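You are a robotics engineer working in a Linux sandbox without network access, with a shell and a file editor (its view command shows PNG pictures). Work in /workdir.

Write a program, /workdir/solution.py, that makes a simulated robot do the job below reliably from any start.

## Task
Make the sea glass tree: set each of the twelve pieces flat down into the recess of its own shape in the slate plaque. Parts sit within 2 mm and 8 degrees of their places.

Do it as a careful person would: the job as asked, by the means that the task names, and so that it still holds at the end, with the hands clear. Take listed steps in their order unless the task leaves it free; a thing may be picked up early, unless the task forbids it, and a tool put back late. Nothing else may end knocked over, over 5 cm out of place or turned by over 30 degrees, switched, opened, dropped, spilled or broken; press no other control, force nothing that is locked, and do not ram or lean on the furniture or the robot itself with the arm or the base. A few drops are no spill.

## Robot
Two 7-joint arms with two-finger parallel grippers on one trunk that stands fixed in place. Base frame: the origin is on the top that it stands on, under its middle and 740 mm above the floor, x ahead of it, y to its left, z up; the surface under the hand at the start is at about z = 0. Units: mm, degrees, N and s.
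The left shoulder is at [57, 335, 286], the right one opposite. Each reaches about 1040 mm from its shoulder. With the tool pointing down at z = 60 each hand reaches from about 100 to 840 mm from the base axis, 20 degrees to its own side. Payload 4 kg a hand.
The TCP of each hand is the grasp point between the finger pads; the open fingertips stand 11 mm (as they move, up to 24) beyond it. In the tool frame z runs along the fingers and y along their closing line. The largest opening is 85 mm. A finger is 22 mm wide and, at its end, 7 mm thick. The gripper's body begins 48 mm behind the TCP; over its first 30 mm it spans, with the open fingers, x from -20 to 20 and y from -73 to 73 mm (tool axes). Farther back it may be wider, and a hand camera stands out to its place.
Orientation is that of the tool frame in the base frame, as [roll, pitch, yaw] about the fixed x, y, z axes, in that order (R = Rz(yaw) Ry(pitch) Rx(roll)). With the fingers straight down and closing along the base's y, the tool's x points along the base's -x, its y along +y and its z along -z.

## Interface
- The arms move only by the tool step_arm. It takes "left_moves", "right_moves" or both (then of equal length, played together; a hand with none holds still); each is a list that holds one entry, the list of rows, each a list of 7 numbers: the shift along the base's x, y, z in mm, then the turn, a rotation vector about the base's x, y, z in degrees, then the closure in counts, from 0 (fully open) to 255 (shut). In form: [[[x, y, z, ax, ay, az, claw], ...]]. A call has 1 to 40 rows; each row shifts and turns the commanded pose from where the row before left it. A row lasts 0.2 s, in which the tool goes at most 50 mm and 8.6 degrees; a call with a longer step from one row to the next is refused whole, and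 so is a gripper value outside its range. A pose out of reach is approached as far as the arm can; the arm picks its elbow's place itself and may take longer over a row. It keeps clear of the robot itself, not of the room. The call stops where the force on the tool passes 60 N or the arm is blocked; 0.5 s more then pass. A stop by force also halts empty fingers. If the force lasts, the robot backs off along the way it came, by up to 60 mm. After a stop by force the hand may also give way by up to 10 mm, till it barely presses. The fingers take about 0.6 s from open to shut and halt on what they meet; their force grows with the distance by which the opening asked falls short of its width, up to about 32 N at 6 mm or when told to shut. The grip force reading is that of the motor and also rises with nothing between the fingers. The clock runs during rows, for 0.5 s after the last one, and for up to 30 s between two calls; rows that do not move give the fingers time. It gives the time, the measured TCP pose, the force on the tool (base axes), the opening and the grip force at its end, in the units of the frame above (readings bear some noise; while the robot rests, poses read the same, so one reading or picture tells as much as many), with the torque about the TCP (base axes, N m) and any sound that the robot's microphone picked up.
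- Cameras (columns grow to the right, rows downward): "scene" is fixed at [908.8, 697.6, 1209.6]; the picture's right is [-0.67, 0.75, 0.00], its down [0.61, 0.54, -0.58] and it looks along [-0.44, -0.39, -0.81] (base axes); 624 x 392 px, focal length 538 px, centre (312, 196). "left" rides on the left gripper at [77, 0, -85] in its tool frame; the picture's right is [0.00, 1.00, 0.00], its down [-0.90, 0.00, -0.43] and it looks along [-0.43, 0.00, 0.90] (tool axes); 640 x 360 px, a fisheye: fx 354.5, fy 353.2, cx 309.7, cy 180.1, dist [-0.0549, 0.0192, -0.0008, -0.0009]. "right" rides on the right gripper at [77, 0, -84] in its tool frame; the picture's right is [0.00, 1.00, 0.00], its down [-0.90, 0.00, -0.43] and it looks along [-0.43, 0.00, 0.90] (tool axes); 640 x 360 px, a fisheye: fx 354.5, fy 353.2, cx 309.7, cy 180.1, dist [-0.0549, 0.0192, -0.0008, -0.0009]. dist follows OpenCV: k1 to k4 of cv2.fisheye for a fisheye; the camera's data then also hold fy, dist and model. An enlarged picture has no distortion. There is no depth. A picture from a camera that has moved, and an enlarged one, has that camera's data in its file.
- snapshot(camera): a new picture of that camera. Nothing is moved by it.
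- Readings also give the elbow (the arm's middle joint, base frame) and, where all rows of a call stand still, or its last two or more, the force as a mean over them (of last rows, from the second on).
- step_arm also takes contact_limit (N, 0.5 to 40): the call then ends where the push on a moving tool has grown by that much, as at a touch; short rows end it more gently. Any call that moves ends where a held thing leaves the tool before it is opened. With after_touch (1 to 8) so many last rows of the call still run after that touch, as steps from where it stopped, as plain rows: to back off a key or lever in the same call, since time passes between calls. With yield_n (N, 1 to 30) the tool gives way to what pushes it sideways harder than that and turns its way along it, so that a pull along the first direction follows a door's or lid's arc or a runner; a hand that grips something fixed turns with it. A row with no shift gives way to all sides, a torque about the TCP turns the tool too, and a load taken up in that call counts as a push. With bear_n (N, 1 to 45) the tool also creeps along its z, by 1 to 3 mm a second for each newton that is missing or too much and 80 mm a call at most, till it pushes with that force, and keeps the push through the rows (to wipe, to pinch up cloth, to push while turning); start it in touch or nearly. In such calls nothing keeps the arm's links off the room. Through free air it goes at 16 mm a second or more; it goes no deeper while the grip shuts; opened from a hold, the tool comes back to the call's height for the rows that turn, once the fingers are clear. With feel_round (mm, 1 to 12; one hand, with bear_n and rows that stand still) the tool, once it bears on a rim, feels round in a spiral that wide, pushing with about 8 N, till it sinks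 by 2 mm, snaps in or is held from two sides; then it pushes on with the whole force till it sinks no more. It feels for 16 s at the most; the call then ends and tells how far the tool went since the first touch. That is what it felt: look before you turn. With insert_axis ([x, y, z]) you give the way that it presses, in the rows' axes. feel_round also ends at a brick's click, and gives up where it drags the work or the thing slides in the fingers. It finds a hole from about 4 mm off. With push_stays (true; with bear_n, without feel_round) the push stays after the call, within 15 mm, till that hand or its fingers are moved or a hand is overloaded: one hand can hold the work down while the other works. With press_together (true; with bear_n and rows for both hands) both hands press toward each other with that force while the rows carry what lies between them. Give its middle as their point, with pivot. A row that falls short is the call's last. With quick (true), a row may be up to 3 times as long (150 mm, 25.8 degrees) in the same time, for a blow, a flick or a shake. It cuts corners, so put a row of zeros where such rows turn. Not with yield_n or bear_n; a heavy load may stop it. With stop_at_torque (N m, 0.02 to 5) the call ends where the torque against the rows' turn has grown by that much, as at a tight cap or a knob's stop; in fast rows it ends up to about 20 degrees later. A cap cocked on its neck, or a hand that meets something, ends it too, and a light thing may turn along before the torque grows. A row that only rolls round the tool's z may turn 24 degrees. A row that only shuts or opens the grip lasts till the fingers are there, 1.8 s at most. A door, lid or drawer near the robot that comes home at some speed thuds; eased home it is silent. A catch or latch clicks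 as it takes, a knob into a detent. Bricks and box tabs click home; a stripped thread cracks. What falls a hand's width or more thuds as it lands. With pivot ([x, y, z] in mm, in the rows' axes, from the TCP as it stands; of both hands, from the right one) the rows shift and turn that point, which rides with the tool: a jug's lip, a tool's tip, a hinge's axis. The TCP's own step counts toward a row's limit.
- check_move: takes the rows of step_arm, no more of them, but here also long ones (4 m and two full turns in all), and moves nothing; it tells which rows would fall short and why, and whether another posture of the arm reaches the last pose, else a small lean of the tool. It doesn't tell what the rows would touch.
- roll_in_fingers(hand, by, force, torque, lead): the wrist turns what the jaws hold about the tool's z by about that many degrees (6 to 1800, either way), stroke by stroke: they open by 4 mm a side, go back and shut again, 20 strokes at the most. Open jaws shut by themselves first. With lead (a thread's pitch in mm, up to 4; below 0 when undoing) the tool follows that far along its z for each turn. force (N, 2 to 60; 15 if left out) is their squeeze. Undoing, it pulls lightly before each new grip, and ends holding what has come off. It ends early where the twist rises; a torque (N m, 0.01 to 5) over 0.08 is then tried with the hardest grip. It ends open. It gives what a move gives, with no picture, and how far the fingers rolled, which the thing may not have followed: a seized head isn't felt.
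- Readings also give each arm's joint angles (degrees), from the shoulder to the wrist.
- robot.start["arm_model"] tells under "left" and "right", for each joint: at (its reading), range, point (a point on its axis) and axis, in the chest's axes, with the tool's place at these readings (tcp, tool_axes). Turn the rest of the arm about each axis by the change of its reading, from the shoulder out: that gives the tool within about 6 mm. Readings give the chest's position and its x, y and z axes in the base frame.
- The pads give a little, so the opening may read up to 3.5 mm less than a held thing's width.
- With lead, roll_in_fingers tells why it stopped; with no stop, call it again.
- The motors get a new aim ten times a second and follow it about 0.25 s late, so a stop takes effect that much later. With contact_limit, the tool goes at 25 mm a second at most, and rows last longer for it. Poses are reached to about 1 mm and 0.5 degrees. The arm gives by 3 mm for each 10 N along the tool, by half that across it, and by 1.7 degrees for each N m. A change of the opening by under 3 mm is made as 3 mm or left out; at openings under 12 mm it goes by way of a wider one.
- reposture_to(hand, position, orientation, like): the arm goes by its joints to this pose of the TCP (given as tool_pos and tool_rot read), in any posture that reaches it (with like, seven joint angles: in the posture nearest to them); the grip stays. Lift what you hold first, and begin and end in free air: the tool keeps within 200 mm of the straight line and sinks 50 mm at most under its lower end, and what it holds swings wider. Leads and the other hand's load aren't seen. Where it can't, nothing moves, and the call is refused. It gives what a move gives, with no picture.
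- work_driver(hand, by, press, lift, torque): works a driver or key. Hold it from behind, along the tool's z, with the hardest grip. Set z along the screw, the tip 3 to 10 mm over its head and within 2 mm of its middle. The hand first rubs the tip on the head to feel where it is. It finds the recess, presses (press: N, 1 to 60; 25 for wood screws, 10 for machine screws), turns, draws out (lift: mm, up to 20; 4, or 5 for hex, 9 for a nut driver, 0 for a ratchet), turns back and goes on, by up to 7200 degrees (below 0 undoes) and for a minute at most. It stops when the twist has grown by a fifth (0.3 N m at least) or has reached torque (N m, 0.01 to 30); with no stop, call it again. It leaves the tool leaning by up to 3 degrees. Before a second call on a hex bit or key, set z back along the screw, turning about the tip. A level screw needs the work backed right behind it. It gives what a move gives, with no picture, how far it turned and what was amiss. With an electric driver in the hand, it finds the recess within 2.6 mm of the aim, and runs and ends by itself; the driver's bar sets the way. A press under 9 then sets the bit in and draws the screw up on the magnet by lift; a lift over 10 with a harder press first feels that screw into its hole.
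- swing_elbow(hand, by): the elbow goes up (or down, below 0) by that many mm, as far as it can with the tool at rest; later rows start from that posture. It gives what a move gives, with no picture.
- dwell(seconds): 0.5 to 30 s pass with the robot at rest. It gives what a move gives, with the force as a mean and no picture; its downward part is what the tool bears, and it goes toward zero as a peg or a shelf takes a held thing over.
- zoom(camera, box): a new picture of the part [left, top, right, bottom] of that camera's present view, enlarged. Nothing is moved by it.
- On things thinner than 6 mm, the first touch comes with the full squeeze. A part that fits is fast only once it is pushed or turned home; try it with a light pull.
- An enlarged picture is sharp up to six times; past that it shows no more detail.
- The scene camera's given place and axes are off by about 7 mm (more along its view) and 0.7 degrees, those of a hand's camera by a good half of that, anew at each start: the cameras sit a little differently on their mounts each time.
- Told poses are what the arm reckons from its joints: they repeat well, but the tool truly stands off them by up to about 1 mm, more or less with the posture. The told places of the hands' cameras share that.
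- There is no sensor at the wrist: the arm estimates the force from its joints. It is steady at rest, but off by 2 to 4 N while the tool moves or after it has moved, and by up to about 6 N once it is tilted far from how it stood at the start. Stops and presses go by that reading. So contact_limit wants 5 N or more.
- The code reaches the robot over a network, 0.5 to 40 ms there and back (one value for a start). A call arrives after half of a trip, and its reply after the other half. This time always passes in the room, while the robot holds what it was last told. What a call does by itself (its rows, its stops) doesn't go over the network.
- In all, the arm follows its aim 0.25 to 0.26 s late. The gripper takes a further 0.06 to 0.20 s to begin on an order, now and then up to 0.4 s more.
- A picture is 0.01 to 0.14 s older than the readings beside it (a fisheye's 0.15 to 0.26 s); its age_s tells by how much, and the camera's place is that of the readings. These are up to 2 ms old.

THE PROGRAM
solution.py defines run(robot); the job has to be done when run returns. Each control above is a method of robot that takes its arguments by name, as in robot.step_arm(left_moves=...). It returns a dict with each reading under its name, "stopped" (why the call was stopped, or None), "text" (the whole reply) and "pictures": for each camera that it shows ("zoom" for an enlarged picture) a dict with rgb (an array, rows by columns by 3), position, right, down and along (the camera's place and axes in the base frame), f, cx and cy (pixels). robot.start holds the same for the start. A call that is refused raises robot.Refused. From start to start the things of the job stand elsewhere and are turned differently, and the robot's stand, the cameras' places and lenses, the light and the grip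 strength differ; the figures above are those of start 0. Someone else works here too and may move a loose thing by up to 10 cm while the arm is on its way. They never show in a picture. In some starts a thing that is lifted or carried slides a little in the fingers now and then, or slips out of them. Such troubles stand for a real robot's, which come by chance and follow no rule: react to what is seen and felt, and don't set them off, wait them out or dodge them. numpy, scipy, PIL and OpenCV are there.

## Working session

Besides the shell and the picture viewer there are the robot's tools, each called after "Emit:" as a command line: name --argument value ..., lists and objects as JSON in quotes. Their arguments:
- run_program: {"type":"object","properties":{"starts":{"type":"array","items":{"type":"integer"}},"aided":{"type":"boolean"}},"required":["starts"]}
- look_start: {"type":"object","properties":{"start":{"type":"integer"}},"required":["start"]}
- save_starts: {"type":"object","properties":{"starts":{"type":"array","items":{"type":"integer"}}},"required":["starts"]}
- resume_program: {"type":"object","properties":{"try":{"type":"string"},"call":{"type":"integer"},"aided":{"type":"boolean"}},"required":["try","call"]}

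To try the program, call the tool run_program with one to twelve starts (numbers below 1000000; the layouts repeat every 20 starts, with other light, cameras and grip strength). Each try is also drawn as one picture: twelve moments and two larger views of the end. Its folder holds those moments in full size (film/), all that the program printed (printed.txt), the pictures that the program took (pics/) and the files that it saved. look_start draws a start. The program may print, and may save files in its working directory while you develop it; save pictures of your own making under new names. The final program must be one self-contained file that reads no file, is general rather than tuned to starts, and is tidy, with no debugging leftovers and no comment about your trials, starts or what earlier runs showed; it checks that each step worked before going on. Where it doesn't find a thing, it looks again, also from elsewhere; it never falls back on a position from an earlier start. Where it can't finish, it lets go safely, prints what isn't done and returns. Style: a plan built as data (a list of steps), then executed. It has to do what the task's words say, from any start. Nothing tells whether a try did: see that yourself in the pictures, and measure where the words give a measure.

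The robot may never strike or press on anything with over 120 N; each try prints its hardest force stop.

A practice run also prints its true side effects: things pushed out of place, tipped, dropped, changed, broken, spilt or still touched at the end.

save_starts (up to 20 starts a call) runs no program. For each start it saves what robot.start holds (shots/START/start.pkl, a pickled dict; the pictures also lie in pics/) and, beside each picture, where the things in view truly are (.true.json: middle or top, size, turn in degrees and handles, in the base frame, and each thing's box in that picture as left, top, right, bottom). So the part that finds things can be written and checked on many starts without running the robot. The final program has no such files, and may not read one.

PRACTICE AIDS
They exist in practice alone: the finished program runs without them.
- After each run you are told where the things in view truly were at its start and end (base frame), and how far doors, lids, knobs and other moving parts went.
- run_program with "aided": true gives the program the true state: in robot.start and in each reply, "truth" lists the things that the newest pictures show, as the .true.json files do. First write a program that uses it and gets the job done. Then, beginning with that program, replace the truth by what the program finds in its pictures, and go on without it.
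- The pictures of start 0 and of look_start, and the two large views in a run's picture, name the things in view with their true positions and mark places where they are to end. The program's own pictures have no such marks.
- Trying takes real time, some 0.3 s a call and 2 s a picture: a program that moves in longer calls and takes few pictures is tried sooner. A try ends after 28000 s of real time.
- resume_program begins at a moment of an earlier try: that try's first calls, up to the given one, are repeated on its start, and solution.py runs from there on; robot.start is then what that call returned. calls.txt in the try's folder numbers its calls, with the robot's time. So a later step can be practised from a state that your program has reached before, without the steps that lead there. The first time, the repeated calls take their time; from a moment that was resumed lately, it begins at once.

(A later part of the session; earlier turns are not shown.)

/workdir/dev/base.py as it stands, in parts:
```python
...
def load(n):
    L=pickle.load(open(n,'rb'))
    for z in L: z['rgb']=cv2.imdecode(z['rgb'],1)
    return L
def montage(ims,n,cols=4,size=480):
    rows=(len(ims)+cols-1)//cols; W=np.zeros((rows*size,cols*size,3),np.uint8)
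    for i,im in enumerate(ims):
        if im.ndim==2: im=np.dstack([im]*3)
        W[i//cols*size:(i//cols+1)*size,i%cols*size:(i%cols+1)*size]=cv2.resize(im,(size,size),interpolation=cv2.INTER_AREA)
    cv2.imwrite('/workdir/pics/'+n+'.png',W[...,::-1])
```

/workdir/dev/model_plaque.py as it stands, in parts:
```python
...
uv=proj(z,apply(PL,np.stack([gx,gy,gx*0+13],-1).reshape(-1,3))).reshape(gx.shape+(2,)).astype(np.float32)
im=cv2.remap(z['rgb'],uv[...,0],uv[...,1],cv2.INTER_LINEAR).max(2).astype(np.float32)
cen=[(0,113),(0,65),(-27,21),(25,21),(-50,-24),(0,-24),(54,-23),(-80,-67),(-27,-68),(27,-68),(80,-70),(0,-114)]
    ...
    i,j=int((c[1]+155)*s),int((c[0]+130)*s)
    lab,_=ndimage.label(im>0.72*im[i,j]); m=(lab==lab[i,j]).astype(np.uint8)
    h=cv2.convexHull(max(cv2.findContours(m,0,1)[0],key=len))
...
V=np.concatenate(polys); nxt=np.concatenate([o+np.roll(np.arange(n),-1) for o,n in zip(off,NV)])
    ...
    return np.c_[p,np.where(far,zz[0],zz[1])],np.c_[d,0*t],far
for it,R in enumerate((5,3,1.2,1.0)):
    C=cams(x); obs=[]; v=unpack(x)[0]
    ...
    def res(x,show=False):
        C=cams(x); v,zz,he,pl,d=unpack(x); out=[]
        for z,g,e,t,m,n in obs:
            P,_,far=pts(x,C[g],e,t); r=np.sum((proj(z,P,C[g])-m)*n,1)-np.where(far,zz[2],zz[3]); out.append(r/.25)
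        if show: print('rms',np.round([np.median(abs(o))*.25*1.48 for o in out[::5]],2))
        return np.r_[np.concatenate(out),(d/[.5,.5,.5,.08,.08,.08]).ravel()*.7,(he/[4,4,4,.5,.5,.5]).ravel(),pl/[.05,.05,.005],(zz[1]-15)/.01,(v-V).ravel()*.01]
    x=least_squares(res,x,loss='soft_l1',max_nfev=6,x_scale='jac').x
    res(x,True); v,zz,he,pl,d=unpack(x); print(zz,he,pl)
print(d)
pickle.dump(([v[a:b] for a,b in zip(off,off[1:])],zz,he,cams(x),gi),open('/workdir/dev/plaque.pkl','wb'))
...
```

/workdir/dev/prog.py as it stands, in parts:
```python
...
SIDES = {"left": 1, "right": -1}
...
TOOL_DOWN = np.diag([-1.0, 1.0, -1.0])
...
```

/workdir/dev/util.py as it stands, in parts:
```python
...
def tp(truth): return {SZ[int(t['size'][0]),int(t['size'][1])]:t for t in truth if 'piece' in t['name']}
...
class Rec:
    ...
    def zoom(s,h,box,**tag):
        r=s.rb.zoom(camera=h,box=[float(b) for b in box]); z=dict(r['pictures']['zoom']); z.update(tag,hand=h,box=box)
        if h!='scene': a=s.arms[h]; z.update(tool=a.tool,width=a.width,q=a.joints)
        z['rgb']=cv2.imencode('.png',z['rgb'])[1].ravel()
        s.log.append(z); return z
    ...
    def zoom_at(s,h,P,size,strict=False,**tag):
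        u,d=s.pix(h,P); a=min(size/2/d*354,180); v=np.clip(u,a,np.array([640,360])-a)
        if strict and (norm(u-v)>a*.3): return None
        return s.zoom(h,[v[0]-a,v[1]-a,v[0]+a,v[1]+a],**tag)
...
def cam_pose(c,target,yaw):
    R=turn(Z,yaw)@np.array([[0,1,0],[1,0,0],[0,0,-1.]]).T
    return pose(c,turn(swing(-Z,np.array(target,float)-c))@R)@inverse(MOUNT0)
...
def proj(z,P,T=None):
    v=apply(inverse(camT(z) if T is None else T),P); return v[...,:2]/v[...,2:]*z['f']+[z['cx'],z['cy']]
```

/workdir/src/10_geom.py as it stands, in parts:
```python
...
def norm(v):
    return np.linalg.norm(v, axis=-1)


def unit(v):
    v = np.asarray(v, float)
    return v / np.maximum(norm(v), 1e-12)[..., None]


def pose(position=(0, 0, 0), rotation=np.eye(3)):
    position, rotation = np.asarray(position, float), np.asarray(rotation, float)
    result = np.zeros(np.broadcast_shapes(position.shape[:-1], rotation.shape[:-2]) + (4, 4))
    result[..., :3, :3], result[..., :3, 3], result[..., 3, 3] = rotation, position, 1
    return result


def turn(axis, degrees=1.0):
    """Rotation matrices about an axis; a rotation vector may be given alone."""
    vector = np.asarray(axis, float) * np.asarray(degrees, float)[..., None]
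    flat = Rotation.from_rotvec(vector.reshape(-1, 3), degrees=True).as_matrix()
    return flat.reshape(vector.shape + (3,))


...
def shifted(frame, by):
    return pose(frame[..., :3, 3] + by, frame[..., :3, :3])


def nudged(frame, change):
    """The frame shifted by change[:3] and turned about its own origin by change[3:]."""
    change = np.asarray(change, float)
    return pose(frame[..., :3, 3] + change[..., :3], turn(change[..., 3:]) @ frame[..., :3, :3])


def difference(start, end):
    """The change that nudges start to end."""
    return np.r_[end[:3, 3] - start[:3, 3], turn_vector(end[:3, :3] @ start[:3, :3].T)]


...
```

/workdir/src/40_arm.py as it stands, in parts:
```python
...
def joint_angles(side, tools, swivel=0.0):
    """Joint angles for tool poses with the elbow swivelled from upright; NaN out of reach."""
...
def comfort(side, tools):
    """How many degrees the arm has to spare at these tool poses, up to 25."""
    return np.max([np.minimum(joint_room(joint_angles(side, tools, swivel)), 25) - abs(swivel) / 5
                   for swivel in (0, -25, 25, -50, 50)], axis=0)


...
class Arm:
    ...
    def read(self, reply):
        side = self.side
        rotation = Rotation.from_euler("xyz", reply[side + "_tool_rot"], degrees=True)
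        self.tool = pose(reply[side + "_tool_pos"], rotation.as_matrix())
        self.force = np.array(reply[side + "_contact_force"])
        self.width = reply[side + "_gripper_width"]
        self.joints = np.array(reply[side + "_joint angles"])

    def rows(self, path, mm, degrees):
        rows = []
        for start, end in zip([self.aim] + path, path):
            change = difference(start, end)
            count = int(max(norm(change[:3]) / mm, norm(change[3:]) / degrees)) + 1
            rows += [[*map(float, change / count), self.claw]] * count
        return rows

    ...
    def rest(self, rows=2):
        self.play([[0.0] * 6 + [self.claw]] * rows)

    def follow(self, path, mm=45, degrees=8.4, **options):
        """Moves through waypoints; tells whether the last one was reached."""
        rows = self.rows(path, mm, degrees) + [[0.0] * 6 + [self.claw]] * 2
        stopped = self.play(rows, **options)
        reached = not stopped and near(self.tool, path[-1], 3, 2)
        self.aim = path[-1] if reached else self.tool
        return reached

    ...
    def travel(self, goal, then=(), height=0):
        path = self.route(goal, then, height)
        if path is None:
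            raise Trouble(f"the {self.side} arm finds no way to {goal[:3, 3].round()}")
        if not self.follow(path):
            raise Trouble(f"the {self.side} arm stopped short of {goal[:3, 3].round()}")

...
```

```bash
cd /workdir/dev; cat >> util.py <<'E'
def gn(res,x,nprior,its=4,eps=1e-3,c=2.0,damp=1e-6):
    x=np.array(x,float)
    for _ in range(its):
        r=res(x); J=np.array([(res(x+eps*e)-r)/eps for e in np.eye(len(x))]).T
        w=1/(1+(r/max(c,2*np.median(abs(r))))**2); 
        if nprior: w[-nprior:]=1
        x-=np.linalg.solve(J.T@(J*w[:,None])+damp*np.eye(len(x)),J.T@(w*r))
    return x
E
python3 - <<'E'
s=open('model_plaque.py').read()
s=s.replace("x=least_squares(res,x,loss='soft_l1',max_nfev=6,x_scale='jac').x","x=gn(res,x,6*ng+16+V.size,2)")
s=s.replace("(5,3,1.2,1.0)","(6,4,2,1.2,.8,.6)")
s=s.replace("cv2.INTER_LINEAR).max(2)","cv2.INTER_LINEAR)[...,:].astype(float)").replace("    lab,_=ndimage.label(im>0.72*im[i,j])","    lab,_=ndimage.label(norm(im-im[i,j])<0.55*norm(im[i,j]-im[i,j+30*s if c[0]<60 else j+34*s]*0-im[int((90+155)*s),int((60+130)*s)]))")
s=s.replace("print(zz,he,pl)","print(zz)").replace("print(d)","print(he,pl,d.std(0))")
open('model_plaque.py','w').write(s)
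E
time python3 model_plaque.py
```

```text
rms [0.32 0.41 0.27 0.38 0.41 0.3  0.37 0.34 0.35 0.35]
[11.13 15.    0.09  0.03]
rms [0.29 0.19 0.18 0.23 0.42 0.14 0.26 0.18 0.17 0.14]
[11.14 15.    0.03 -0.1 ]
rms [0.29 0.19 0.16 0.24 0.41 0.14 0.26 0.18 0.16 0.14]
[11.14 15.    0.03 -0.1 ]
rms [0.29 0.19 0.16 0.23 0.41 0.14 0.26 0.17 0.16 0.14]
[11.14 15.    0.03 -0.1 ]
rms [0.29 0.19 0.16 0.23 0.41 0.14 0.26 0.17 0.16 0.14]
[11.14 15.    0.03 -0.1 ]
rms [0.29 0.19 0.17 0.23 0.41 0.14 0.26 0.17 0.16 0.14]
[11.14 15.    0.03 -0.1 ]
[[ 0.4   0.45  6.53  0.1   0.3  -0.15]
 [ 2.65 -2.6  -4.96 -0.19  0.54 -0.04]] [-0.  0.  0.] [0.23 0.36 0.22 0.05 0.05 0.02]
[[19.2, 113.7], [5.5, 133.8], [-10.6, 131.7], [-18.0, 114.7], [0.0, 94.5]]
[[6.7, 81.1], [-3.3, 86.7], [-23.5, 52.6], [22.5, 51.5]]
[[-9.2, 37.1], [-31.7, 34.9], [-47.7, 9.3], [-12.4, 6.1]]
[[51.3, 11.2], [50.2, 20.5], [20.3, 37.0], [8.3, 33.8], [8.3, 9.2]]
[[-36.5, -36.1], [-37.5, -4.3], [-47.8, -5.4], [-78.5, -38.2]]
[[19.8, -13.4], [-21.0, -13.4], [-18.8, -31.0], [20.9, -36.3]]
[[75.6, -26.5], [65.0, -10.5], [49.0, -6.3], [37.4, -24.1], [39.6, -38.1], [60.7, -39.2]]
[[-60.7, -67.1], [-82.7, -50.4], [-107.5, -75.1], [-59.6, -82.6]]
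[[-11.3, -80.4], [-11.3, -54.8], [-29.5, -52.6], [-43.2, -65.2], [-43.2, -84.6]]
[[49.4, -77.3], [41.8, -58.8], [15.7, -55.7], [6.0, -70.8], [20.9, -83.6]]
[[108.5, -82.6], [78.8, -49.6], [66.7, -54.0], [64.6, -82.6]]
[[20.1, -126.8], [12.6, -101.1], [-12.7, -102.1], [-22.3, -127.8]]
[1.  0.9 1.  0.9] [0.9 0.4 0.7 1. ] [1.2 1.  1.  1. ] [0.8 0.9 1.1 0.7] [0.9 0.6 0.3 2.9] [0.6 2.  0.7 1.2] [ 1.5 -0.3  1.   0.9] [0.7 0.9 0.8 0.9] [0.8 0.7 0.8 1. ] [0.8 1.  0.6 1. ] [0.9 0.9 1.1 0.2] [0.7 0.7 0.3 2.9] [0.1 1.8 0.8 1. ] [1.6 0.7 0.8 1.1] 
real	0m17.131s
user	0m18.396s
sys	0m0.211s
```

```bash
cd /workdir; cat >> dev/util.py <<'E'
class Spy:
    """Logs every call and reply."""
    def __init__(s,robot): s._r=robot; s.start=robot.start; s.Refused=robot.Refused; s.calls=[]
    def __getattr__(s,n):
        def f(**k):
            t=time.time()
            try: r=getattr(s._r,n)(**k)
            except s.Refused as e:
                s.calls.append((n,k,{'refused':str(e)},time.time()-t)); raise
            s.calls.append((n,k,{a:b for a,b in r.items() if a!='pictures'},time.time()-t)); return r
        return f
    def save(s): pickle.dump(s.calls,open('calls.pkl','wb'))
E
cat > solution.py <<'E'
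import sys; sys.path.insert(0,'/workdir/dev')
from util import *
def run(robot):
    robot=Spy(robot); out=open('out.txt','w')
    b=Rec(robot); L,R=b.arms['left'],b.arms['right']
    truth=robot.start['truth']; T=tp(truth)
    pl=[t for t in truth if 'plaque' in t['name']][0]; c=np.array(pl['centre'])
    def tv(a,g,**k):
        try: a.travel(g,height=120,**k); a.rest(); return True
        except Trouble as e: print(e,len(robot.calls),comfort(a.side,g),joint_angles(a.side,g),a.joints,file=out); return False
    park=lambda a: tv(a,pose([330,SIDES[a.side]*700,250],turn(Z,180+50*SIDES[a.side])@TOOL_DOWN))
    rng=np.random.default_rng(int(abs(c[0]*c[1])))
    for a,o in ((R,L),(L,R)):
        park(o); h=a.side; s=SIDES[h]
        for i,(cam,tg,yaw) in enumerate((((170,150,440),(290,150,0),0),((330,-20,420),(330,130,0),90),((500,300,440),(390,300,0),180),((300,520,420),(280,380,0),-120))):
            if tv(a,cam_pose(np.array(cam)*[1,s,1.],np.array(tg)*[1,s,1],yaw*s)):
                print(h,i,a.joints,file=out)
                for x0 in (20,260): b.zoom(h,[x0,0,x0+360,360],kind='wide',st=i)
                b.zoom_at(h,c+[0,0,8],300,kind='plaque',st=i)
                for k,t in T.items():
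                    p=np.array(t['centre'])
                    if (p[1]>c[1])==(h=='left'): b.zoom_at(h,p,75,True,kind='piece',k=k,t=t,st=i)
        n=0
        while n<6:
            g=pose([rng.uniform(130,520),s*rng.uniform(-150,480),40],turn([*rng.normal(0,18,2),0])@turn(Z,rng.uniform(0,360))@TOOL_DOWN)
            up=shifted(g,-g[:3,2]*50)
            g=shifted(g,Z*35); up=shifted(up,Z*35)
            if min(comfort(h,g),comfort(h,up))<5: continue
            n+=1
            if tv(a,up,then=[g]):
                ok=a.follow([g]); print('down',ok,comfort(h,g).round(),a.joints,joint_angles(h,g).round(),file=out); a.follow([up])
    b.save(); robot.save(); pickle.dump(truth,open('truth.pkl','wb'))
E
```

```text
(no output)
```

Emit:
run_program --starts '[3,6,7,13,17]' --aided true

```text
start 3: the program ran to its end; ended at 154 s after 158 calls; force stops 0; side effects: none; picture: runs/008_start3/film.png
truly, at the start (base frame, mm): slate plaque middle [265.0, 65.0, 8.0], turned 90.0 degrees; sea glass piece middle [166.0, -84.0, 14.0], turned 169.0 degrees; sea glass piece middle [421.0, -169.0, 7.0], turned -80.0 degrees; sea glass piece middle [264.0, 235.0, 25.0], turned 93.0 degrees; sea glass piece middle [197.0, -284.0, 7.0], turned 180.0 degrees; sea glass piece middle [200.0, 226.0, 25.0], turned -28.0 degrees; sea glass piece middle [209.0, 403.0, 8.0], turned -164.0 degrees; sea glass piece middle [318.0, 421.0, 7.0], turned -168.0 degrees; sea glass piece middle [357.0, 341.0, 25.0], turned 121.0 degrees; sea glass piece middle [276.0, -210.0, 25.0], turned 147.0 degrees; sea glass piece middle [316.0, -76.0, 7.0], turned -15.0 degrees; sea glass piece middle [223.0, -173.0, 25.0], turned 80.0 degrees; sea glass piece middle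 [150.0, 351.0, 25.0], turned 41.0 degrees; first glass board middle [280.0, -180.0, 9.0], turned 90.0 degrees; second glass board middle [252.0, 301.0, 9.0], turned 95.0 degrees
truly, at the end (base frame, mm): slate plaque middle [265.0, 65.0, 8.0], turned 90.0 degrees; sea glass piece middle [166.0, -84.0, 14.0], turned 169.0 degrees; sea glass piece middle [421.0, -169.0, 7.0], turned -80.0 degrees; sea glass piece middle [264.0, 235.0, 25.0], turned 93.0 degrees; sea glass piece middle [197.0, -284.0, 7.0], turned 180.0 degrees; sea glass piece middle [200.0, 226.0, 25.0], turned -28.0 degrees; sea glass piece middle [209.0, 403.0, 8.0], turned -164.0 degrees; sea glass piece middle [318.0, 421.0, 7.0], turned -168.0 degrees; sea glass piece middle [357.0, 341.0, 25.0], turned 121.0 degrees; sea glass piece middle [316.0, -76.0, 7.0], turned -15.0 degrees; sea glass piece middle [223.0, -173.0, 25.0], turned 80.0 degrees; sea glass piece middle [150.0, 351.0, 25.0], turned 41.0 degrees; first glass board middle [280.0, -180.0, 9.0], turned 90.0 degrees; second glass board middle [252.0, 301.0, 9.0], turned 95.0 degrees

start 6: the program ran to its end; ended at 145 s after 156 calls; force stops 0; side effects: none; picture: runs/008_start6/film.png
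truly, at the start (base frame, mm): slate plaque middle [317.0, -18.0, 8.0], turned 87.0 degrees; sea glass piece middle [455.0, -248.0, 17.0], turned -90.0 degrees; sea glass piece middle [477.0, -307.0, 7.0], turned -172.0 degrees; sea glass piece middle [337.0, 188.0, 25.0], turned 147.0 degrees; sea glass piece middle [193.0, -174.0, 9.0], turned 97.0 degrees; sea glass piece middle [211.0, 259.0, 18.0], turned 175.0 degrees; sea glass piece middle [330.0, 286.0, 25.0], turned -98.0 degrees; sea glass piece middle [415.0, 264.0, 25.0], turned 160.0 degrees; sea glass piece middle [434.0, 335.0, 7.0], turned 126.0 degrees; sea glass piece middle [324.0, -332.0, 25.0], turned -115.0 degrees; sea glass piece middle [265.0, -369.0, 18.0], turned 80.0 degrees; sea glass piece middle [255.0, -209.0, 25.0], turned -77.0 degrees; sea glass piece middle [231.0, 332.0, 7.0], turned -2.0 degrees; second glass board middle [338.0, 227.0, 9.0], turned 87.0 degrees; first glass board middle [326.0, -274.0, 9.0], turned 92.0 degrees
truly, at the end (base frame, mm): slate plaque middle [317.0, -18.0, 8.0], turned 87.0 degrees; sea glass piece middle [455.0, -248.0, 17.0], turned -90.0 degrees; sea glass piece middle [477.0, -307.0, 7.0], turned -172.0 degrees; sea glass piece middle [337.0, 188.0, 25.0], turned 147.0 degrees; sea glass piece middle [193.0, -174.0, 9.0], turned 97.0 degrees; sea glass piece middle [211.0, 259.0, 18.0], turned 175.0 degrees; sea glass piece middle [330.0, 286.0, 25.0], turned -98.0 degrees; sea glass piece middle [415.0, 264.0, 25.0], turned 160.0 degrees; sea glass piece middle [434.0, 335.0, 7.0], turned 126.0 degrees; sea glass piece middle [324.0, -332.0, 25.0], turned -115.0 degrees; sea glass piece middle [265.0, -369.0, 18.0], turned 80.0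 degrees; sea glass piece middle [255.0, -209.0, 25.0], turned -77.0 degrees; sea glass piece middle [231.0, 332.0, 7.0], turned -2.0 degrees; first glass board middle [326.0, -274.0, 9.0], turned 92.0 degrees; second glass board middle [338.0, 227.0, 9.0], turned 87.0 degrees

start 7: the program ran to its end; ended at 152 s after 164 calls; force stops 0; side effects: none; picture: runs/008_start7/film.png
truly, at the start (base frame, mm): slate plaque middle [253.0, -38.0, 8.0], turned -79.0 degrees; sea glass piece middle [390.0, -258.0, 25.0], turned 140.0 degrees; sea glass piece middle [400.0, -379.0, 25.0], turned 2.0 degrees; sea glass piece middle [199.0, 188.0, 25.0], turned 74.0 degrees; sea glass piece middle [278.0, -396.0, 25.0], turned 112.0 degrees; sea glass piece middle [189.0, 81.0, 7.0], turned 37.0 degrees; sea glass piece middle [298.0, 236.0, 25.0], turned 124.0 degrees; sea glass piece middle [436.0, 198.0, 7.0], turned -64.0 degrees; sea glass piece middle [355.0, 170.0, 25.0], turned 70.0 degrees; sea glass piece middle [224.0, -379.0, 25.0], turned -168.0 degrees; sea glass piece middle [293.0, -200.0, 7.0], turned 179.0 degrees; sea glass piece middle [212.0, -318.0, 25.0], turned -78.0 degrees; sea glass piece middle [289.0, 155.0, 25.0], turned -31.0 degrees; second glass board middle [280.0, 210.0, 9.0], turned 90.0 degrees; first glass board middle [289.0, -319.0, 9.0], turned 95.0 degrees
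truly, at the end (base frame, mm): slate plaque middle [253.0, -38.0, 8.0], turned -79.0 degrees; sea glass piece middle [390.0, -258.0, 25.0], turned 140.0 degrees; sea glass piece middle [400.0, -379.0, 25.0], turned 2.0 degrees; sea glass piece middle [199.0, 188.0, 25.0], turned 74.0 degrees; sea glass piece middle [278.0, -396.0, 25.0], turned 112.0 degrees; sea glass piece middle [189.0, 81.0, 7.0], turned 37.0 degrees; sea glass piece middle [298.0, 236.0, 25.0], turned 124.0 degrees; sea glass piece middle [436.0, 198.0, 7.0], turned -64.0 degrees; sea glass piece middle [355.0, 170.0, 25.0], turned 70.0 degrees; sea glass piece middle [224.0, -379.0, 25.0], turned -168.0 degrees; sea glass piece middle [293.0, -200.0, 7.0], turned 179.0 degrees; sea glass piece middle [212.0, -318.0, 25.0], turned -78.0 degrees; sea glass piece middle [289.0, 155.0, 25.0], turned -31.0 degrees; second glass board middle [280.0, 210.0, 9.0], turned 90.0 degrees

start 13: the program ran to its end; ended at 153 s after 150 calls; force stops 0; side effects: none; picture: runs/008_start13/film.png
truly, at the start (base frame, mm): slate plaque middle [374.0, -49.0, 8.0], turned -85.0 degrees; sea glass piece middle [399.0, -304.0, 25.0], turned 150.0 degrees; sea glass piece middle [460.0, -381.0, 11.0], turned -166.0 degrees; sea glass piece middle [325.0, 233.0, 25.0], turned 25.0 degrees; sea glass piece middle [329.0, -396.0, 12.0], turned -29.0 degrees; sea glass piece middle [198.0, 140.0, 25.0], turned 111.0 degrees; sea glass piece middle [336.0, 287.0, 25.0], turned -99.0 degrees; sea glass piece middle [385.0, 159.0, 25.0], turned 156.0 degrees; sea glass piece middle [499.0, 169.0, 7.0], turned 84.0 degrees; sea glass piece middle [426.0, -238.0, 25.0], turned -60.0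 degrees; sea glass piece middle [194.0, -182.0, 7.0], turned 162.0 degrees; sea glass piece middle [311.0, -185.0, 24.0], turned 78.0 degrees; sea glass piece middle [179.0, 280.0, 12.0], turned 82.0 degrees; second glass board middle [301.0, 207.0, 9.0], turned 78.0 degrees; first glass board middle [336.0, -282.0, 9.0], turned 91.0 degrees
truly, at the end (base frame, mm): slate plaque middle [374.0, -49.0, 8.0], turned -85.0 degrees; sea glass piece middle [399.0, -304.0, 25.0], turned 150.0 degrees; sea glass piece middle [460.0, -381.0, 11.0], turned -166.0 degrees; sea glass piece middle [325.0, 233.0, 25.0], turned 25.0 degrees; sea glass piece middle [329.0, -396.0, 12.0], turned -29.0 degrees; sea glass piece middle [198.0, 140.0, 25.0], turned 111.0 degrees; sea glass piece middle [336.0, 287.0, 25.0], turned -99.0 degrees; sea glass piece middle [383.0, 228.0, 25.0], turned 151.0 degrees; sea glass piece middle [499.0, 169.0, 7.0], turned 84.0 degrees; sea glass piece middle [426.0, -238.0, 25.0], turned -60.0 degrees; sea glass piece middle [194.0, -182.0, 7.0], turned 162.0 degrees; sea glass piece middle [311.0, -185.0, 24.0], turned 78.0 degrees; sea glass piece middle [179.0, 280.0, 12.0], turned 82.0 degrees; second glass board middle [301.0, 207.0, 9.0], turned 78.0 degrees; first glass board middle [336.0, -282.0, 9.0], turned 91.0 degrees

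start 17: the program ran to its end; ended at 155 s after 156 calls; force stops 0; side effects: none; picture: runs/008_start17/film.png
truly, at the start (base frame, mm): slate plaque middle [254.0, -22.0, 8.0], turned 94.0 degrees; sea glass piece middle [392.0, -196.0, 25.0], turned 98.0 degrees; sea glass piece middle [392.0, -263.0, 25.0], turned -16.0 degrees; sea glass piece middle [285.0, 213.0, 25.0], turned 55.0 degrees; sea glass piece middle [286.0, -363.0, 20.0], turned 25.0 degrees; sea glass piece middle [193.0, 312.0, 4.0], turned 5.0 degrees; sea glass piece middle [196.0, 243.0, 25.0], turned 19.0 degrees; sea glass piece middle [426.0, 252.0, 7.0], turned 67.0 degrees; sea glass piece middle [362.0, 330.0, 7.0], turned 135.0 degrees; sea glass piece middle [120.0, -233.0, 7.0], turned 169.0 degrees; sea glass piece middle [325.0, -207.0, 25.0], turned -44.0 degrees; sea glass piece middle [184.0, -372.0, 6.0], turned -172.0 degrees; sea glass piece middle [268.0, 305.0, 15.0], turned -16.0 degrees; first glass board middle [278.0, -271.0, 9.0], turned 89.0 degrees; second glass board middle [280.0, 210.0, 9.0], turned 90.0 degrees
truly, at the end (base frame, mm): slate plaque middle [254.0, -22.0, 8.0], turned 94.0 degrees; sea glass piece middle [392.0, -196.0, 25.0], turned 98.0 degrees; sea glass piece middle [392.0, -263.0, 25.0], turned -16.0 degrees; sea glass piece middle [285.0, 213.0, 25.0], turned 55.0 degrees; sea glass piece middle [193.0, 312.0, 4.0], turned 5.0 degrees; sea glass piece middle [196.0, 243.0, 25.0], turned 19.0 degrees; sea glass piece middle [426.0, 252.0, 7.0], turned 67.0 degrees; sea glass piece middle [362.0, 330.0, 7.0], turned 135.0 degrees; sea glass piece middle [120.0, -233.0, 7.0], turned 169.0 degrees;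 sea glass piece middle [325.0, -207.0, 25.0], turned -44.0 degrees; sea glass piece middle [184.0, -372.0, 6.0], turned -172.0 degrees; sea glass piece middle [268.0, 305.0, 15.0], turned -16.0 degrees; second glass board middle [280.0, 210.0, 9.0], turned 90.0 degrees
```

```bash
cd /workdir; for s in 3 6 7 13 17; do grep -v "^down True\|^left\|^right" runs/008_start$s/out.txt; done; cat runs/008_start*/out.txt | grep -c "down True"; head -12 runs/008_start3/out.txt; cd dev; python3 - <<'E'
from util import *
import collections
ims=[];pc=[]
for s in (3,6,7,13,17):
    C=pickle.load(open(f'../runs/008_start{s}/calls.pkl','rb'))
    tt=collections.Counter()
    for c in C: tt[c[0]]+=c[3]
    print({k:round(v) for k,v in tt.items()})
    L=load(f'../runs/008_start{s}/log.pkl')
    W=[z for z in L if z['kind']=='wide']
    ims+=[W[i]['rgb'] for i in (0,3,4,7)]
    for k in (0,3,8,5,10,11,9,2):
        P=[z for z in L if z['kind']=='piece' and z['k']==k]; pc.append(P[(k+s)%len(P)]['rgb'])
montage(ims[:4]+ims[8:12],'a',4,400); montage(pc,'b',8,220)
E
```

```text
the right arm stopped short of [ 433. -284.  124.] 67 25.0 [ 18.44  24.99  -0.   115.78  20.68  42.69  77.52] [-23.7  43.6 -65.1 114.5  57.9  67.2  40.4]
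down False 20.0 [ 43.2  31.9 -20.  124.8   0.3  43.2 -65.8] [ 58.  30.  -0. 125. -13.  45. -51.]
the right arm stopped short of [408. 141. 116.] 58 9.687389333635167 [  64.51   71.23   -0.     27.74   22.1   107.31 -145.98] [  70.6   72.    28.9   28.4   -2.1  106.2 -138.2]
the left arm stopped short of [315. 202. 122.] 136 25.0 [ 23.93  26.44   0.   115.33  -2.99  56.61  -3.14] [  6.2  28.4 -24.1 115.3   8.6  57.  -16.5]
the right arm stopped short of [ 223. -493.  122.] 60 10.943181984656547 [-66.89  17.11  -0.   134.06 -23.78  43.39  36.55] [-71.6  17.6  -5.8 134.5 -22.2  41.8  34.5]
the right arm stopped short of [434.   7. 124.] 78 25.0 [ 43.    42.19  -0.    79.94   1.71  66.21 -26.48] [ 27.9  45.3 -27.3  80.1  21.2  68.3 -41.8]
the left arm stopped short of [441. 300. 342.] 107 25.0 [ 5.37  1.69  0.   99.57  1.16 67.32 -5.71] [-19.6   2.2 -25.3  99.5   2.3  67.1  -6.3]
the right arm stopped short of [303. -18. 121.] 53 17.03614733161686 [ 68.56  23.92   0.   122.96  41.71  32.91 178.42] [ 58.4  25.3 -13.6 122.5  49.3  36.9 170.8]
the right arm stopped short of [ 454. -382.  120.] 75 17.774944596602737 [  9.59  22.96  -0.   127.23  52.99  28.14 148.79] [ 24.7  24.   20.  127.6  39.3  21.8 162.4]
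52
right 0 [ 39.4  -2.6   0.9 103.3  -6.2  87.5 142.1]
right 1 [43.   8.4  0.6 93.9 -4.8 73.9 48.7]
right 2 [ 23.8   1.   19.3 100.6   0.4  66.9  -4.6]
right 3 [  9.8 -19.8  28.6 117.6  10.3  69.4 -46.1]
down True 8.0 [  63.6   27.3    5.7  132.2   25.1    1.  -129.3] [  59.   27.   -0.  132.   71.    3. -174.]
down True 25.0 [  8.   76.  -58.3  55.6  20.5  86.7 -18.1] [ 27.  64.   0.  57. -29.  89.  11.]
down True 25.0 [  42.6   63.6  -20.6   52.2   36.    86.2 -111.4] [  50.   61.    0.   53.   19.   82. -103.]
the right arm stopped short of [ 433. -284.  124.] 67 25.0 [ 18.44  24.99  -0.   115.78  20.68  42.69  77.52] [-23.7  43.6 -65.1 114.5  57.9  67.2  40.4]
down True 20.0 [-54.9  62.4 -74.  111.1  63.5  85.2 125.6] [-13.  35.  -0. 112.  19.  48. 170.]
down True 21.0 [ 23.4  63.2 -73.1 106.8  56.9  83.7 106.1] [ 64.  36.   0. 109.   9.  53. 154.]
left 0 [ -0.7  -2.6 -36.5 102.7  -7.6  87.6 145.2]
left 1 [ 14.2  10.9 -34.5  92.9   2.3  74.   41.5]
{'check_move': 3, 'step_arm': 101, 'zoom': 58}
{'check_move': 2, 'step_arm': 95, 'zoom': 60}
{'check_move': 4, 'step_arm': 104, 'zoom': 55}
{'check_move': 3, 'step_arm': 100, 'zoom': 54}
{'check_move': 3, 'step_arm': 102, 'zoom': 60}
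```

View /workdir/pics/a.png

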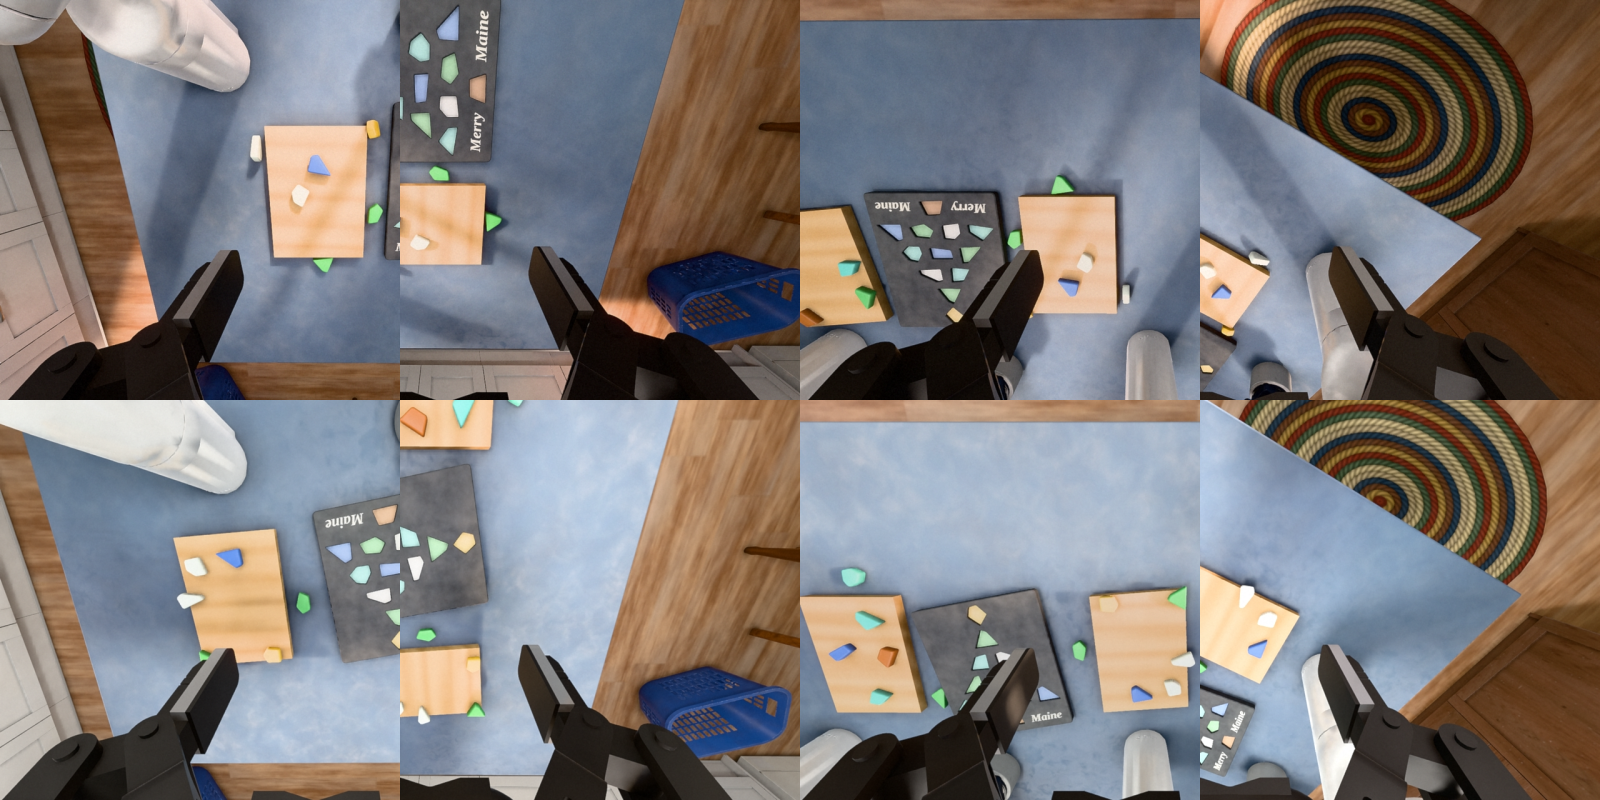

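View /workdir/pics/b.png

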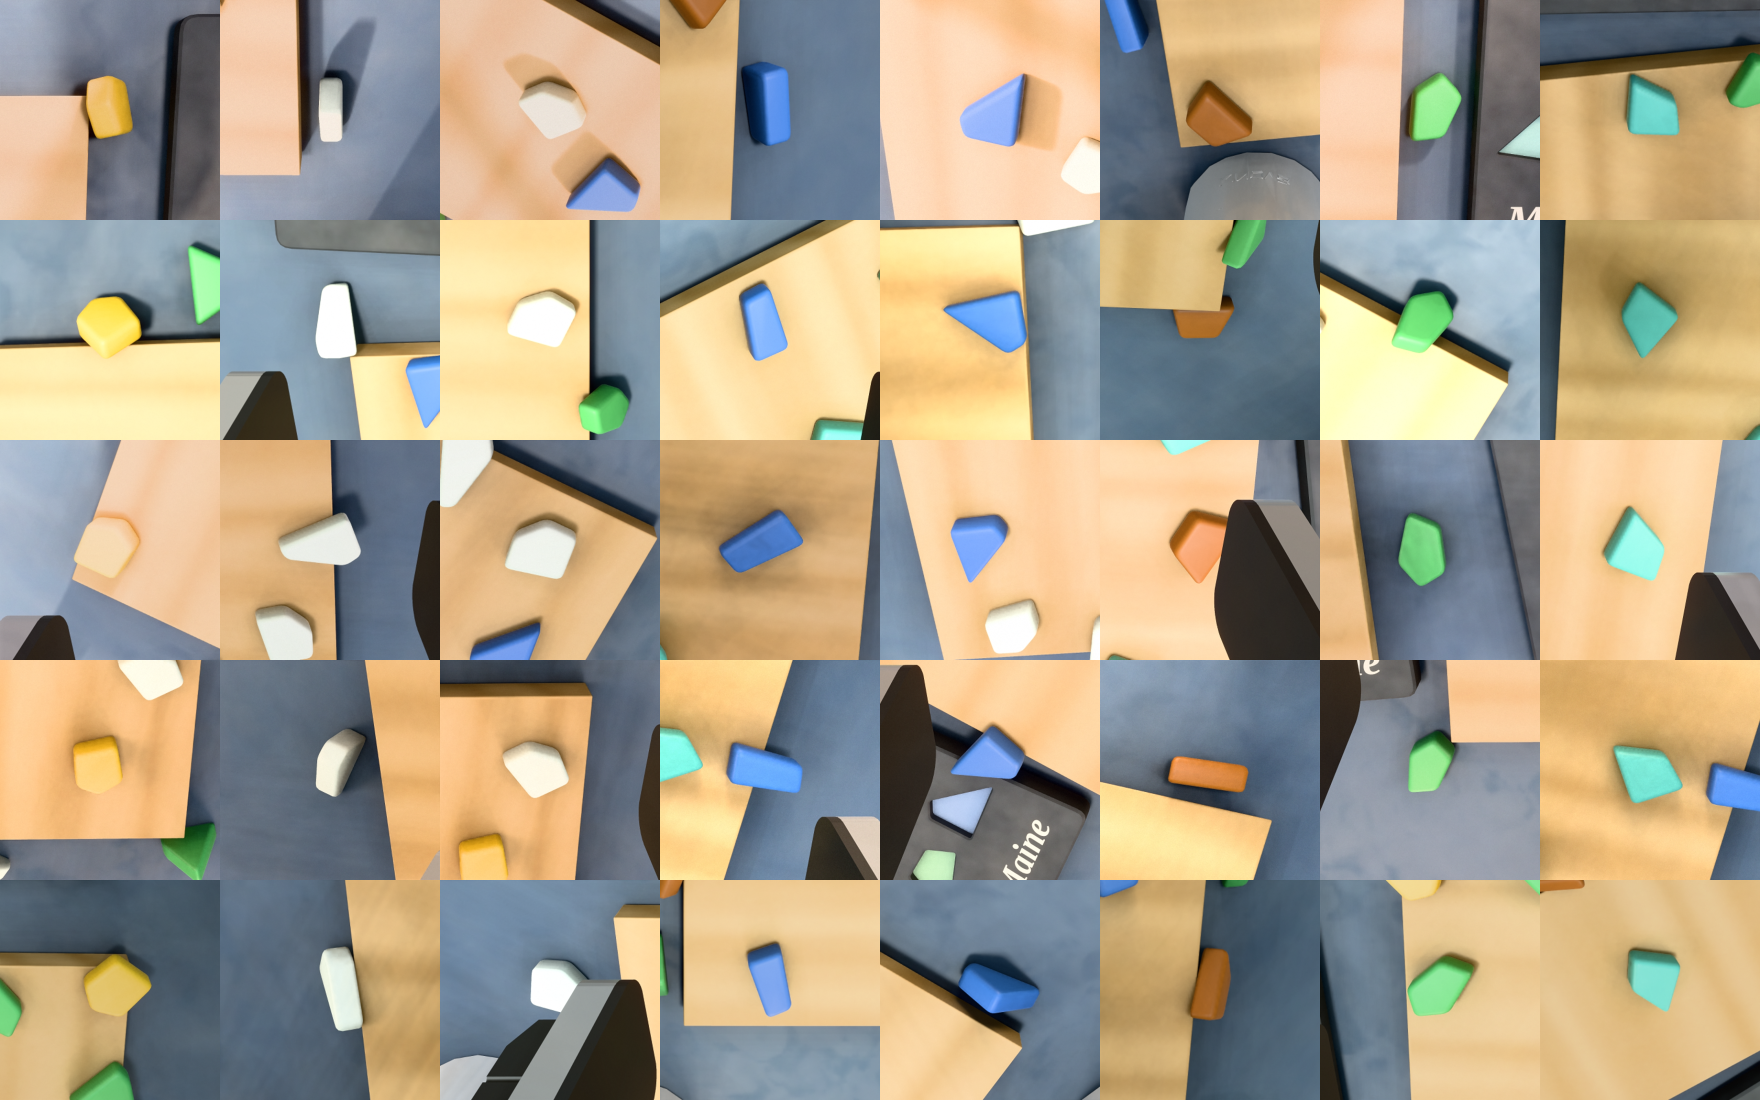

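```bash
cd /workdir/dev; python3 - <<'E'
from util import *
import re
for s in (3,6,7,13,17):
    C=pickle.load(open(f'../runs/008_start{s}/calls.pkl','rb'))
    for l in open(f'../runs/008_start{s}/out.txt'):
        m=re.match(r'the (\w+) arm stopped short of (\[.*?\]) (\d+)',l)
        if m:
            n,k,r,_=C[int(m[3])-1]; h=m[1]
            print(s,m[2],r[h+'_tool_pos'],r['stopped'],[ (a,b) for a,b in r.items() if not re.match('left_|right_|truth|text|stopped|t$|chest',a)],len(k[h+'_moves'][0]))
    print(set(re.sub(r'[-\d.]+','#',c[2]['text'])[:170] for c in C if c[0]=='check_move'))
E
```

```text
3 [ 433. -284.  124.] [433.1, -282.7, 120.6] None [("right joints allow a turn about the tool's z of", [340.0, -150.0])] 24
{'every row is in reach'}
6 [408. 141. 116.] [405.3, 142.2, 114.8] None [("right joints allow a turn about the tool's z of", [40.0, -320.0])] 29
6 [315. 202. 122.] [311.7, 204.0, 123.2] None [("left joints allow a turn about the tool's z of", [260.0, -250.0])] 24
{'every row is in reach'}
7 [ 223. -493.  122.] [223.4, -490.3, 118.9] None [("right joints allow a turn about the tool's z of", [280.0, -270.0])] 2
{'right hand would fall short: row #, #, #, #, #, #, #, # (row #: joint # at its end (# is at the shoulder); short by # mm and # degrees; another posture of the arm reaches', 'every row is in reach', 'right hand would fall short: row #, #, #, #, # (row #: joint # at its end (# is at the shoulder); short by # mm and # degrees; another posture of the arm reaches the last', 'right hand would fall short: row #, #, # (row #: joint # at its end (# is at the shoulder); short by # mm and # degrees; another posture of the arm reaches the last pose)', 'right hand would fall short: row #, #, #, # (row #: joint # at its end (# is at the shoulder); short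 by # mm and # degrees; another posture of the arm reaches the last po'}
13 [434.   7. 124.] [432.1, 5.7, 122.6] None [("right joints allow a turn about the tool's z of", [190.0, -250.0])] 12
13 [441. 300. 342.] [437.9, 301.9, 340.7] None [("left joints allow a turn about the tool's z of", [180.0, -170.0])] 16
{'every row is in reach'}
17 [303. -18. 121.] [300.1, -16.6, 117.8] None [("right joints allow a turn about the tool's z of", [340.0, -10.0])] 9
17 [ 454. -382.  120.] [454.9, -382.3, 117.2] None [("right joints allow a turn about the tool's z of", [360.0, -30.0])] 34
{'every row is in reach'}
```

```bash
cd /workdir/dev; python3 - <<'E'
from util import *
s=13
C=pickle.load(open(f'../runs/008_start{s}/calls.pkl','rb'))
st=pickle.load(open(f'../shots/{s}/start.pkl','rb'))
h='right'
def P(r): return pose(r[h+'_tool_pos'],Rotation.from_euler('xyz',r[h+'_tool_rot'],degrees=True).as_matrix())
T=P(st); last=T
for n,k,r,_ in C:
    if n=='step_arm' and h+'_moves' in k:
        U=last
        for row in k[h+'_moves'][0]: T=nudged(T,row[:6]); U=nudged(U,row[:6])
        last=P(r)
        print(len(k[h+'_moves'][0]),difference(T,last).round(1),difference(U,last).round(1),r['t'])
E
```

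```text
10 [ 0.1 -0.4 -0.2 -0.   0.   0.1] [ 0.1 -0.4 -0.2 -0.   0.   0.1] 10.8
2 [ 0.2 -0.4 -0.2 -0.   0.1  0.1] [ 0.1  0.   0.  -0.   0.1  0. ] 11.8
16 [-0.3  0.1 -0.4  0.1  0.1 -0.1] [-0.5  0.5 -0.2 -0.   0.1 -0.2] 15.9
2 [-0.3  0.1 -0.3  0.1  0.1 -0.1] [0.  0.  0.1 0.  0.  0. ] 16.8
16 [-0.6 -0.3 -1.6  0.1 -0.2  0.3] [-0.3 -0.4 -1.2 -0.  -0.1  0.4] 21.0
2 [-0.6 -0.4 -1.5  0.1 -0.2  0.3] [ 0.  -0.1  0.1  0.   0.   0. ] 21.9
12 [-0.9 -0.2 -1.4  0.2  0.1  0.1] [-0.3  0.2  0.   0.3  0.3 -0.2] 25.3
2 [-0.8 -0.2 -1.4  0.1  0.   0.1] [ 0.1  0.   0.  -0.1 -0.   0. ] 26.2
16 [ 0.   0.4 -1.6 -0.   0.2  0. ] [ 0.8  0.5 -0.2 -0.2  0.2 -0. ] 30.6
2 [ 0.   0.4 -1.4 -0.1  0.1  0. ] [ 0.   0.   0.2 -0.1 -0.1  0. ] 31.5
4 [-0.3  0.4 -0.9 -0.1  0.1  0. ] [-0.3  0.   0.5  0.   0.   0. ] 32.8
4 [-0.9  0.5 -1.3 -0.1  0.1  0. ] [-0.6  0.1 -0.4  0.   0.   0. ] 34.1
14 [-0.2  0.3 -1.6  0.1  0.1 -0.1] [ 0.7 -0.2 -0.3  0.1  0.2 -0.2] 37.5
2 [-0.1  0.3 -1.5  0.1  0.  -0.1] [ 0.1  0.   0.1  0.1 -0.1  0. ] 38.4
4 [-0.4  0.5 -1.4  0.1  0.  -0.1] [-0.4  0.2  0.1  0.   0.   0. ] 39.7
4 [-0.1 -0.  -1.4  0.1  0.  -0.1] [ 0.4 -0.5  0.   0.   0.   0. ] 41.0
12 [-0.3 -0.4 -0.9  0.1  0.2  0.1] [-0.2 -0.4  0.5 -0.1  0.2  0.1] 44.0
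2 [-0.2 -0.3 -0.8  0.1  0.2  0.1] [0.1 0.1 0.1 0.  0.  0. ] 44.9
4 [ 0.2  0.3 -1.1  0.1  0.2  0.1] [ 0.4  0.5 -0.3  0.   0.   0. ] 46.2
4 [ 0.2  0.1 -0.8  0.1  0.2  0.1] [ 0.  -0.1  0.3  0.   0.   0. ] 47.6
39 [-1.3 -1.  -0.7  0.1 -0.1  0.1] [-1.5 -1.1  0.1 -0.1 -0.1  0. ] 55.9
2 [-1.3 -1.  -0.6  0.1 -0.1 -0. ] [ 0.   0.   0.1  0.  -0.  -0.1] 56.8
4 [-1.3 -1.3 -1.   0.1 -0.1  0.1] [-0.  -0.3 -0.4 -0.   0.   0.1] 58.2
4 [-1.2 -1.5 -0.5  0.1 -0.1 -0. ] [ 0.1 -0.2  0.5  0.  -0.  -0.1] 59.5
34 [-2.1 -0.6 -1.3 -0.1  0.1  0. ] [-1.   1.  -0.7 -0.1 -0.   0.1] 66.8
2 [-2.1 -0.6 -1.4 -0.1  0.1  0. ] [ 0.   0.  -0.1  0.   0.   0. ] 67.8
4 [-2.  -1.2 -1.7 -0.1  0.1  0. ] [ 0.2 -0.7 -0.3  0.   0.   0. ] 69.1
4 [-2.1 -0.8 -1.9 -0.1  0.1  0. ] [-0.2  0.5 -0.2  0.   0.   0. ] 70.4
12 [-2.2 -1.8 -1.9  0.1 -0.  -0.1] [-0.1 -1.   0.   0.2 -0.  -0.2] 73.3
22 [-3.  -1.3 -1.1  0.1  0.2  0.2] [-0.8  0.5  0.8  0.   0.3  0.3] 78.3
2 [-2.9 -1.2 -1.  -0.   0.2  0.2] [ 0.1  0.1  0.1 -0.1 -0.1 -0. ] 79.2
```

```bash
cd /workdir/dev; python3 - <<'E'
from util import *
for rd in (None,1,2):
  E=[];U_=[]
  for s in (3,6,7,13,17):
    C=pickle.load(open(f'../runs/008_start{s}/calls.pkl','rb'))
    st=pickle.load(open(f'../shots/{s}/start.pkl','rb'))
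    for h in SIDES:
        def P(r): return pose(r[h+'_tool_pos'],Rotation.from_euler('xyz',r[h+'_tool_rot'],degrees=True).as_matrix())
        T=P(st); last=T; prev=np.zeros(6)
        for n,k,r,_ in C:
            if n=='step_arm' and h+'_moves' in k:
                U=last; rows=np.array(k[h+'_moves'][0])[:,:6]
                for row in rows:
                    row=row if rd is None else np.round(row,rd)
                    T=nudged(T,row); U=nudged(U,row)
                last=P(r); e=difference(T,last)
                if abs(rows).max()>0: E.append(e); U_.append(np.r_[difference(U,last),prev,len(rows),rows.sum(0)[:3]])
                prev=e
  E=np.array(E);U_=np.array(U_); print(rd,np.sqrt((E**2).mean(0)),np.sqrt((U_[:,:6]**2).mean(0)),U_[:,:6].mean(0))
  if rd is None:
    for i in range(6): print(np.corrcoef(U_[1:,i],U_[:-1,i])[0,1].round(2),end=' ')
    for lo,hi in((0,5),(5,15),(15,25),(25,41)):
        m=(U_[:,12]>=lo)&(U_[:,12]<hi); print(lo,m.sum(),np.sqrt((U_[m,:6]**2).mean(0)))
E
```

```text
None [1.6  1.13 2.1  0.14 0.14 0.13] [0.55 0.57 0.56 0.13 0.13 0.11] [-0.08  0.03 -0.13 -0.    0.01  0.  ]
-0.22 -0.41 -0.19 -0.19 -0.08 -0.29 0 108 [0.38 0.39 0.36 0.09 0.07 0.05]
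5 33 [0.35 0.53 0.45 0.16 0.15 0.13]
15 48 [0.61 0.56 0.65 0.16 0.17 0.15]
25 30 [1.   0.99 0.94 0.16 0.2  0.16]
1 [0.96 0.31 0.3  0.53 0.67 0.66] [0.43 0.39 0.38 0.24 0.21 0.23] [-0.01  0.01 -0.02  0.03 -0.01 -0.02]
2 [1.69 1.1  2.04 0.12 0.13 0.1 ] [0.56 0.57 0.55 0.13 0.13 0.11] [-0.09  0.03 -0.12 -0.    0.01  0.  ]
```

```bash
cd /workdir/dev; cat > data.py <<'E'
from util import *
STARTS=(3,6,7,13,17)
COL=['yellow','green','aqua','white','green','blue','aqua','aqua','white','green','blue','brown']
def dataset(s):
    return load(f'/workdir/runs/008_start{s}/log.pkl'),pickle.load(open(f'/workdir/runs/008_start{s}/truth.pkl','rb'))
E
python3 - <<'E'
from data import *
W=np.zeros((900,1800,3),np.uint8)
def feats(c):
    c=np.log(c+8.); return np.stack([c[...,0]-c[...,1],c[...,2]-c[...,1]],-1)
PC=dict(yellow=(255,255,0),green=(0,200,0),aqua=(0,255,255),white=(255,255,255),blue=(60,60,255),brown=(255,0,0))
rng=np.random.default_rng(0)
for n,s in enumerate(STARTS):
    L,tr=dataset(s); o=np.array([n%3*600+300,n//3*450+200])
    def plot(c,col):
        for p in (feats(c.reshape(-1,3))*[220,-170]+o).astype(int):
            if 0<=p[0]<1800 and 0<=p[1]<900: W[p[1],p[0]]=col
    cv2.line(W,tuple(o-[280,0]),tuple(o+[280,0]),(60,60,60)); cv2.line(W,tuple(o-[0,190]),tuple(o+[0,230]),(60,60,60))
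    for z in L:
        if z['kind']!='piece': continue
        im=cv2.GaussianBlur(z['rgb'],(0,0),1); m=np.ones((640,640),np.uint8)
        for t in tp(tr).values():
            u=proj(z,[t['centre']])[0]; r=z['f']*28/norm(z['position']-t['centre']); cv2.circle(m,tuple(u.astype(int)),int(r),0,-1)
        c=im[m>0]; plot(c[rng.integers(len(c),size=300)],(130,110,130))
    for z in L:
        if z['kind']!='piece': continue
        im=cv2.GaussianBlur(z['rgb'],(0,0),1); t=z['t']
        u=proj(z,np.array(t['centre'])+unit(rng.normal(size=(300,3)))*6).astype(int).clip(0,639); plot(im[u[:,1],u[:,0]],PC[COL[z['k']]])
cv2.imwrite('../pics/a.png',cv2.dilate(W,np.ones((2,2)))[...,::-1])
E
```

```text
(no output)
```

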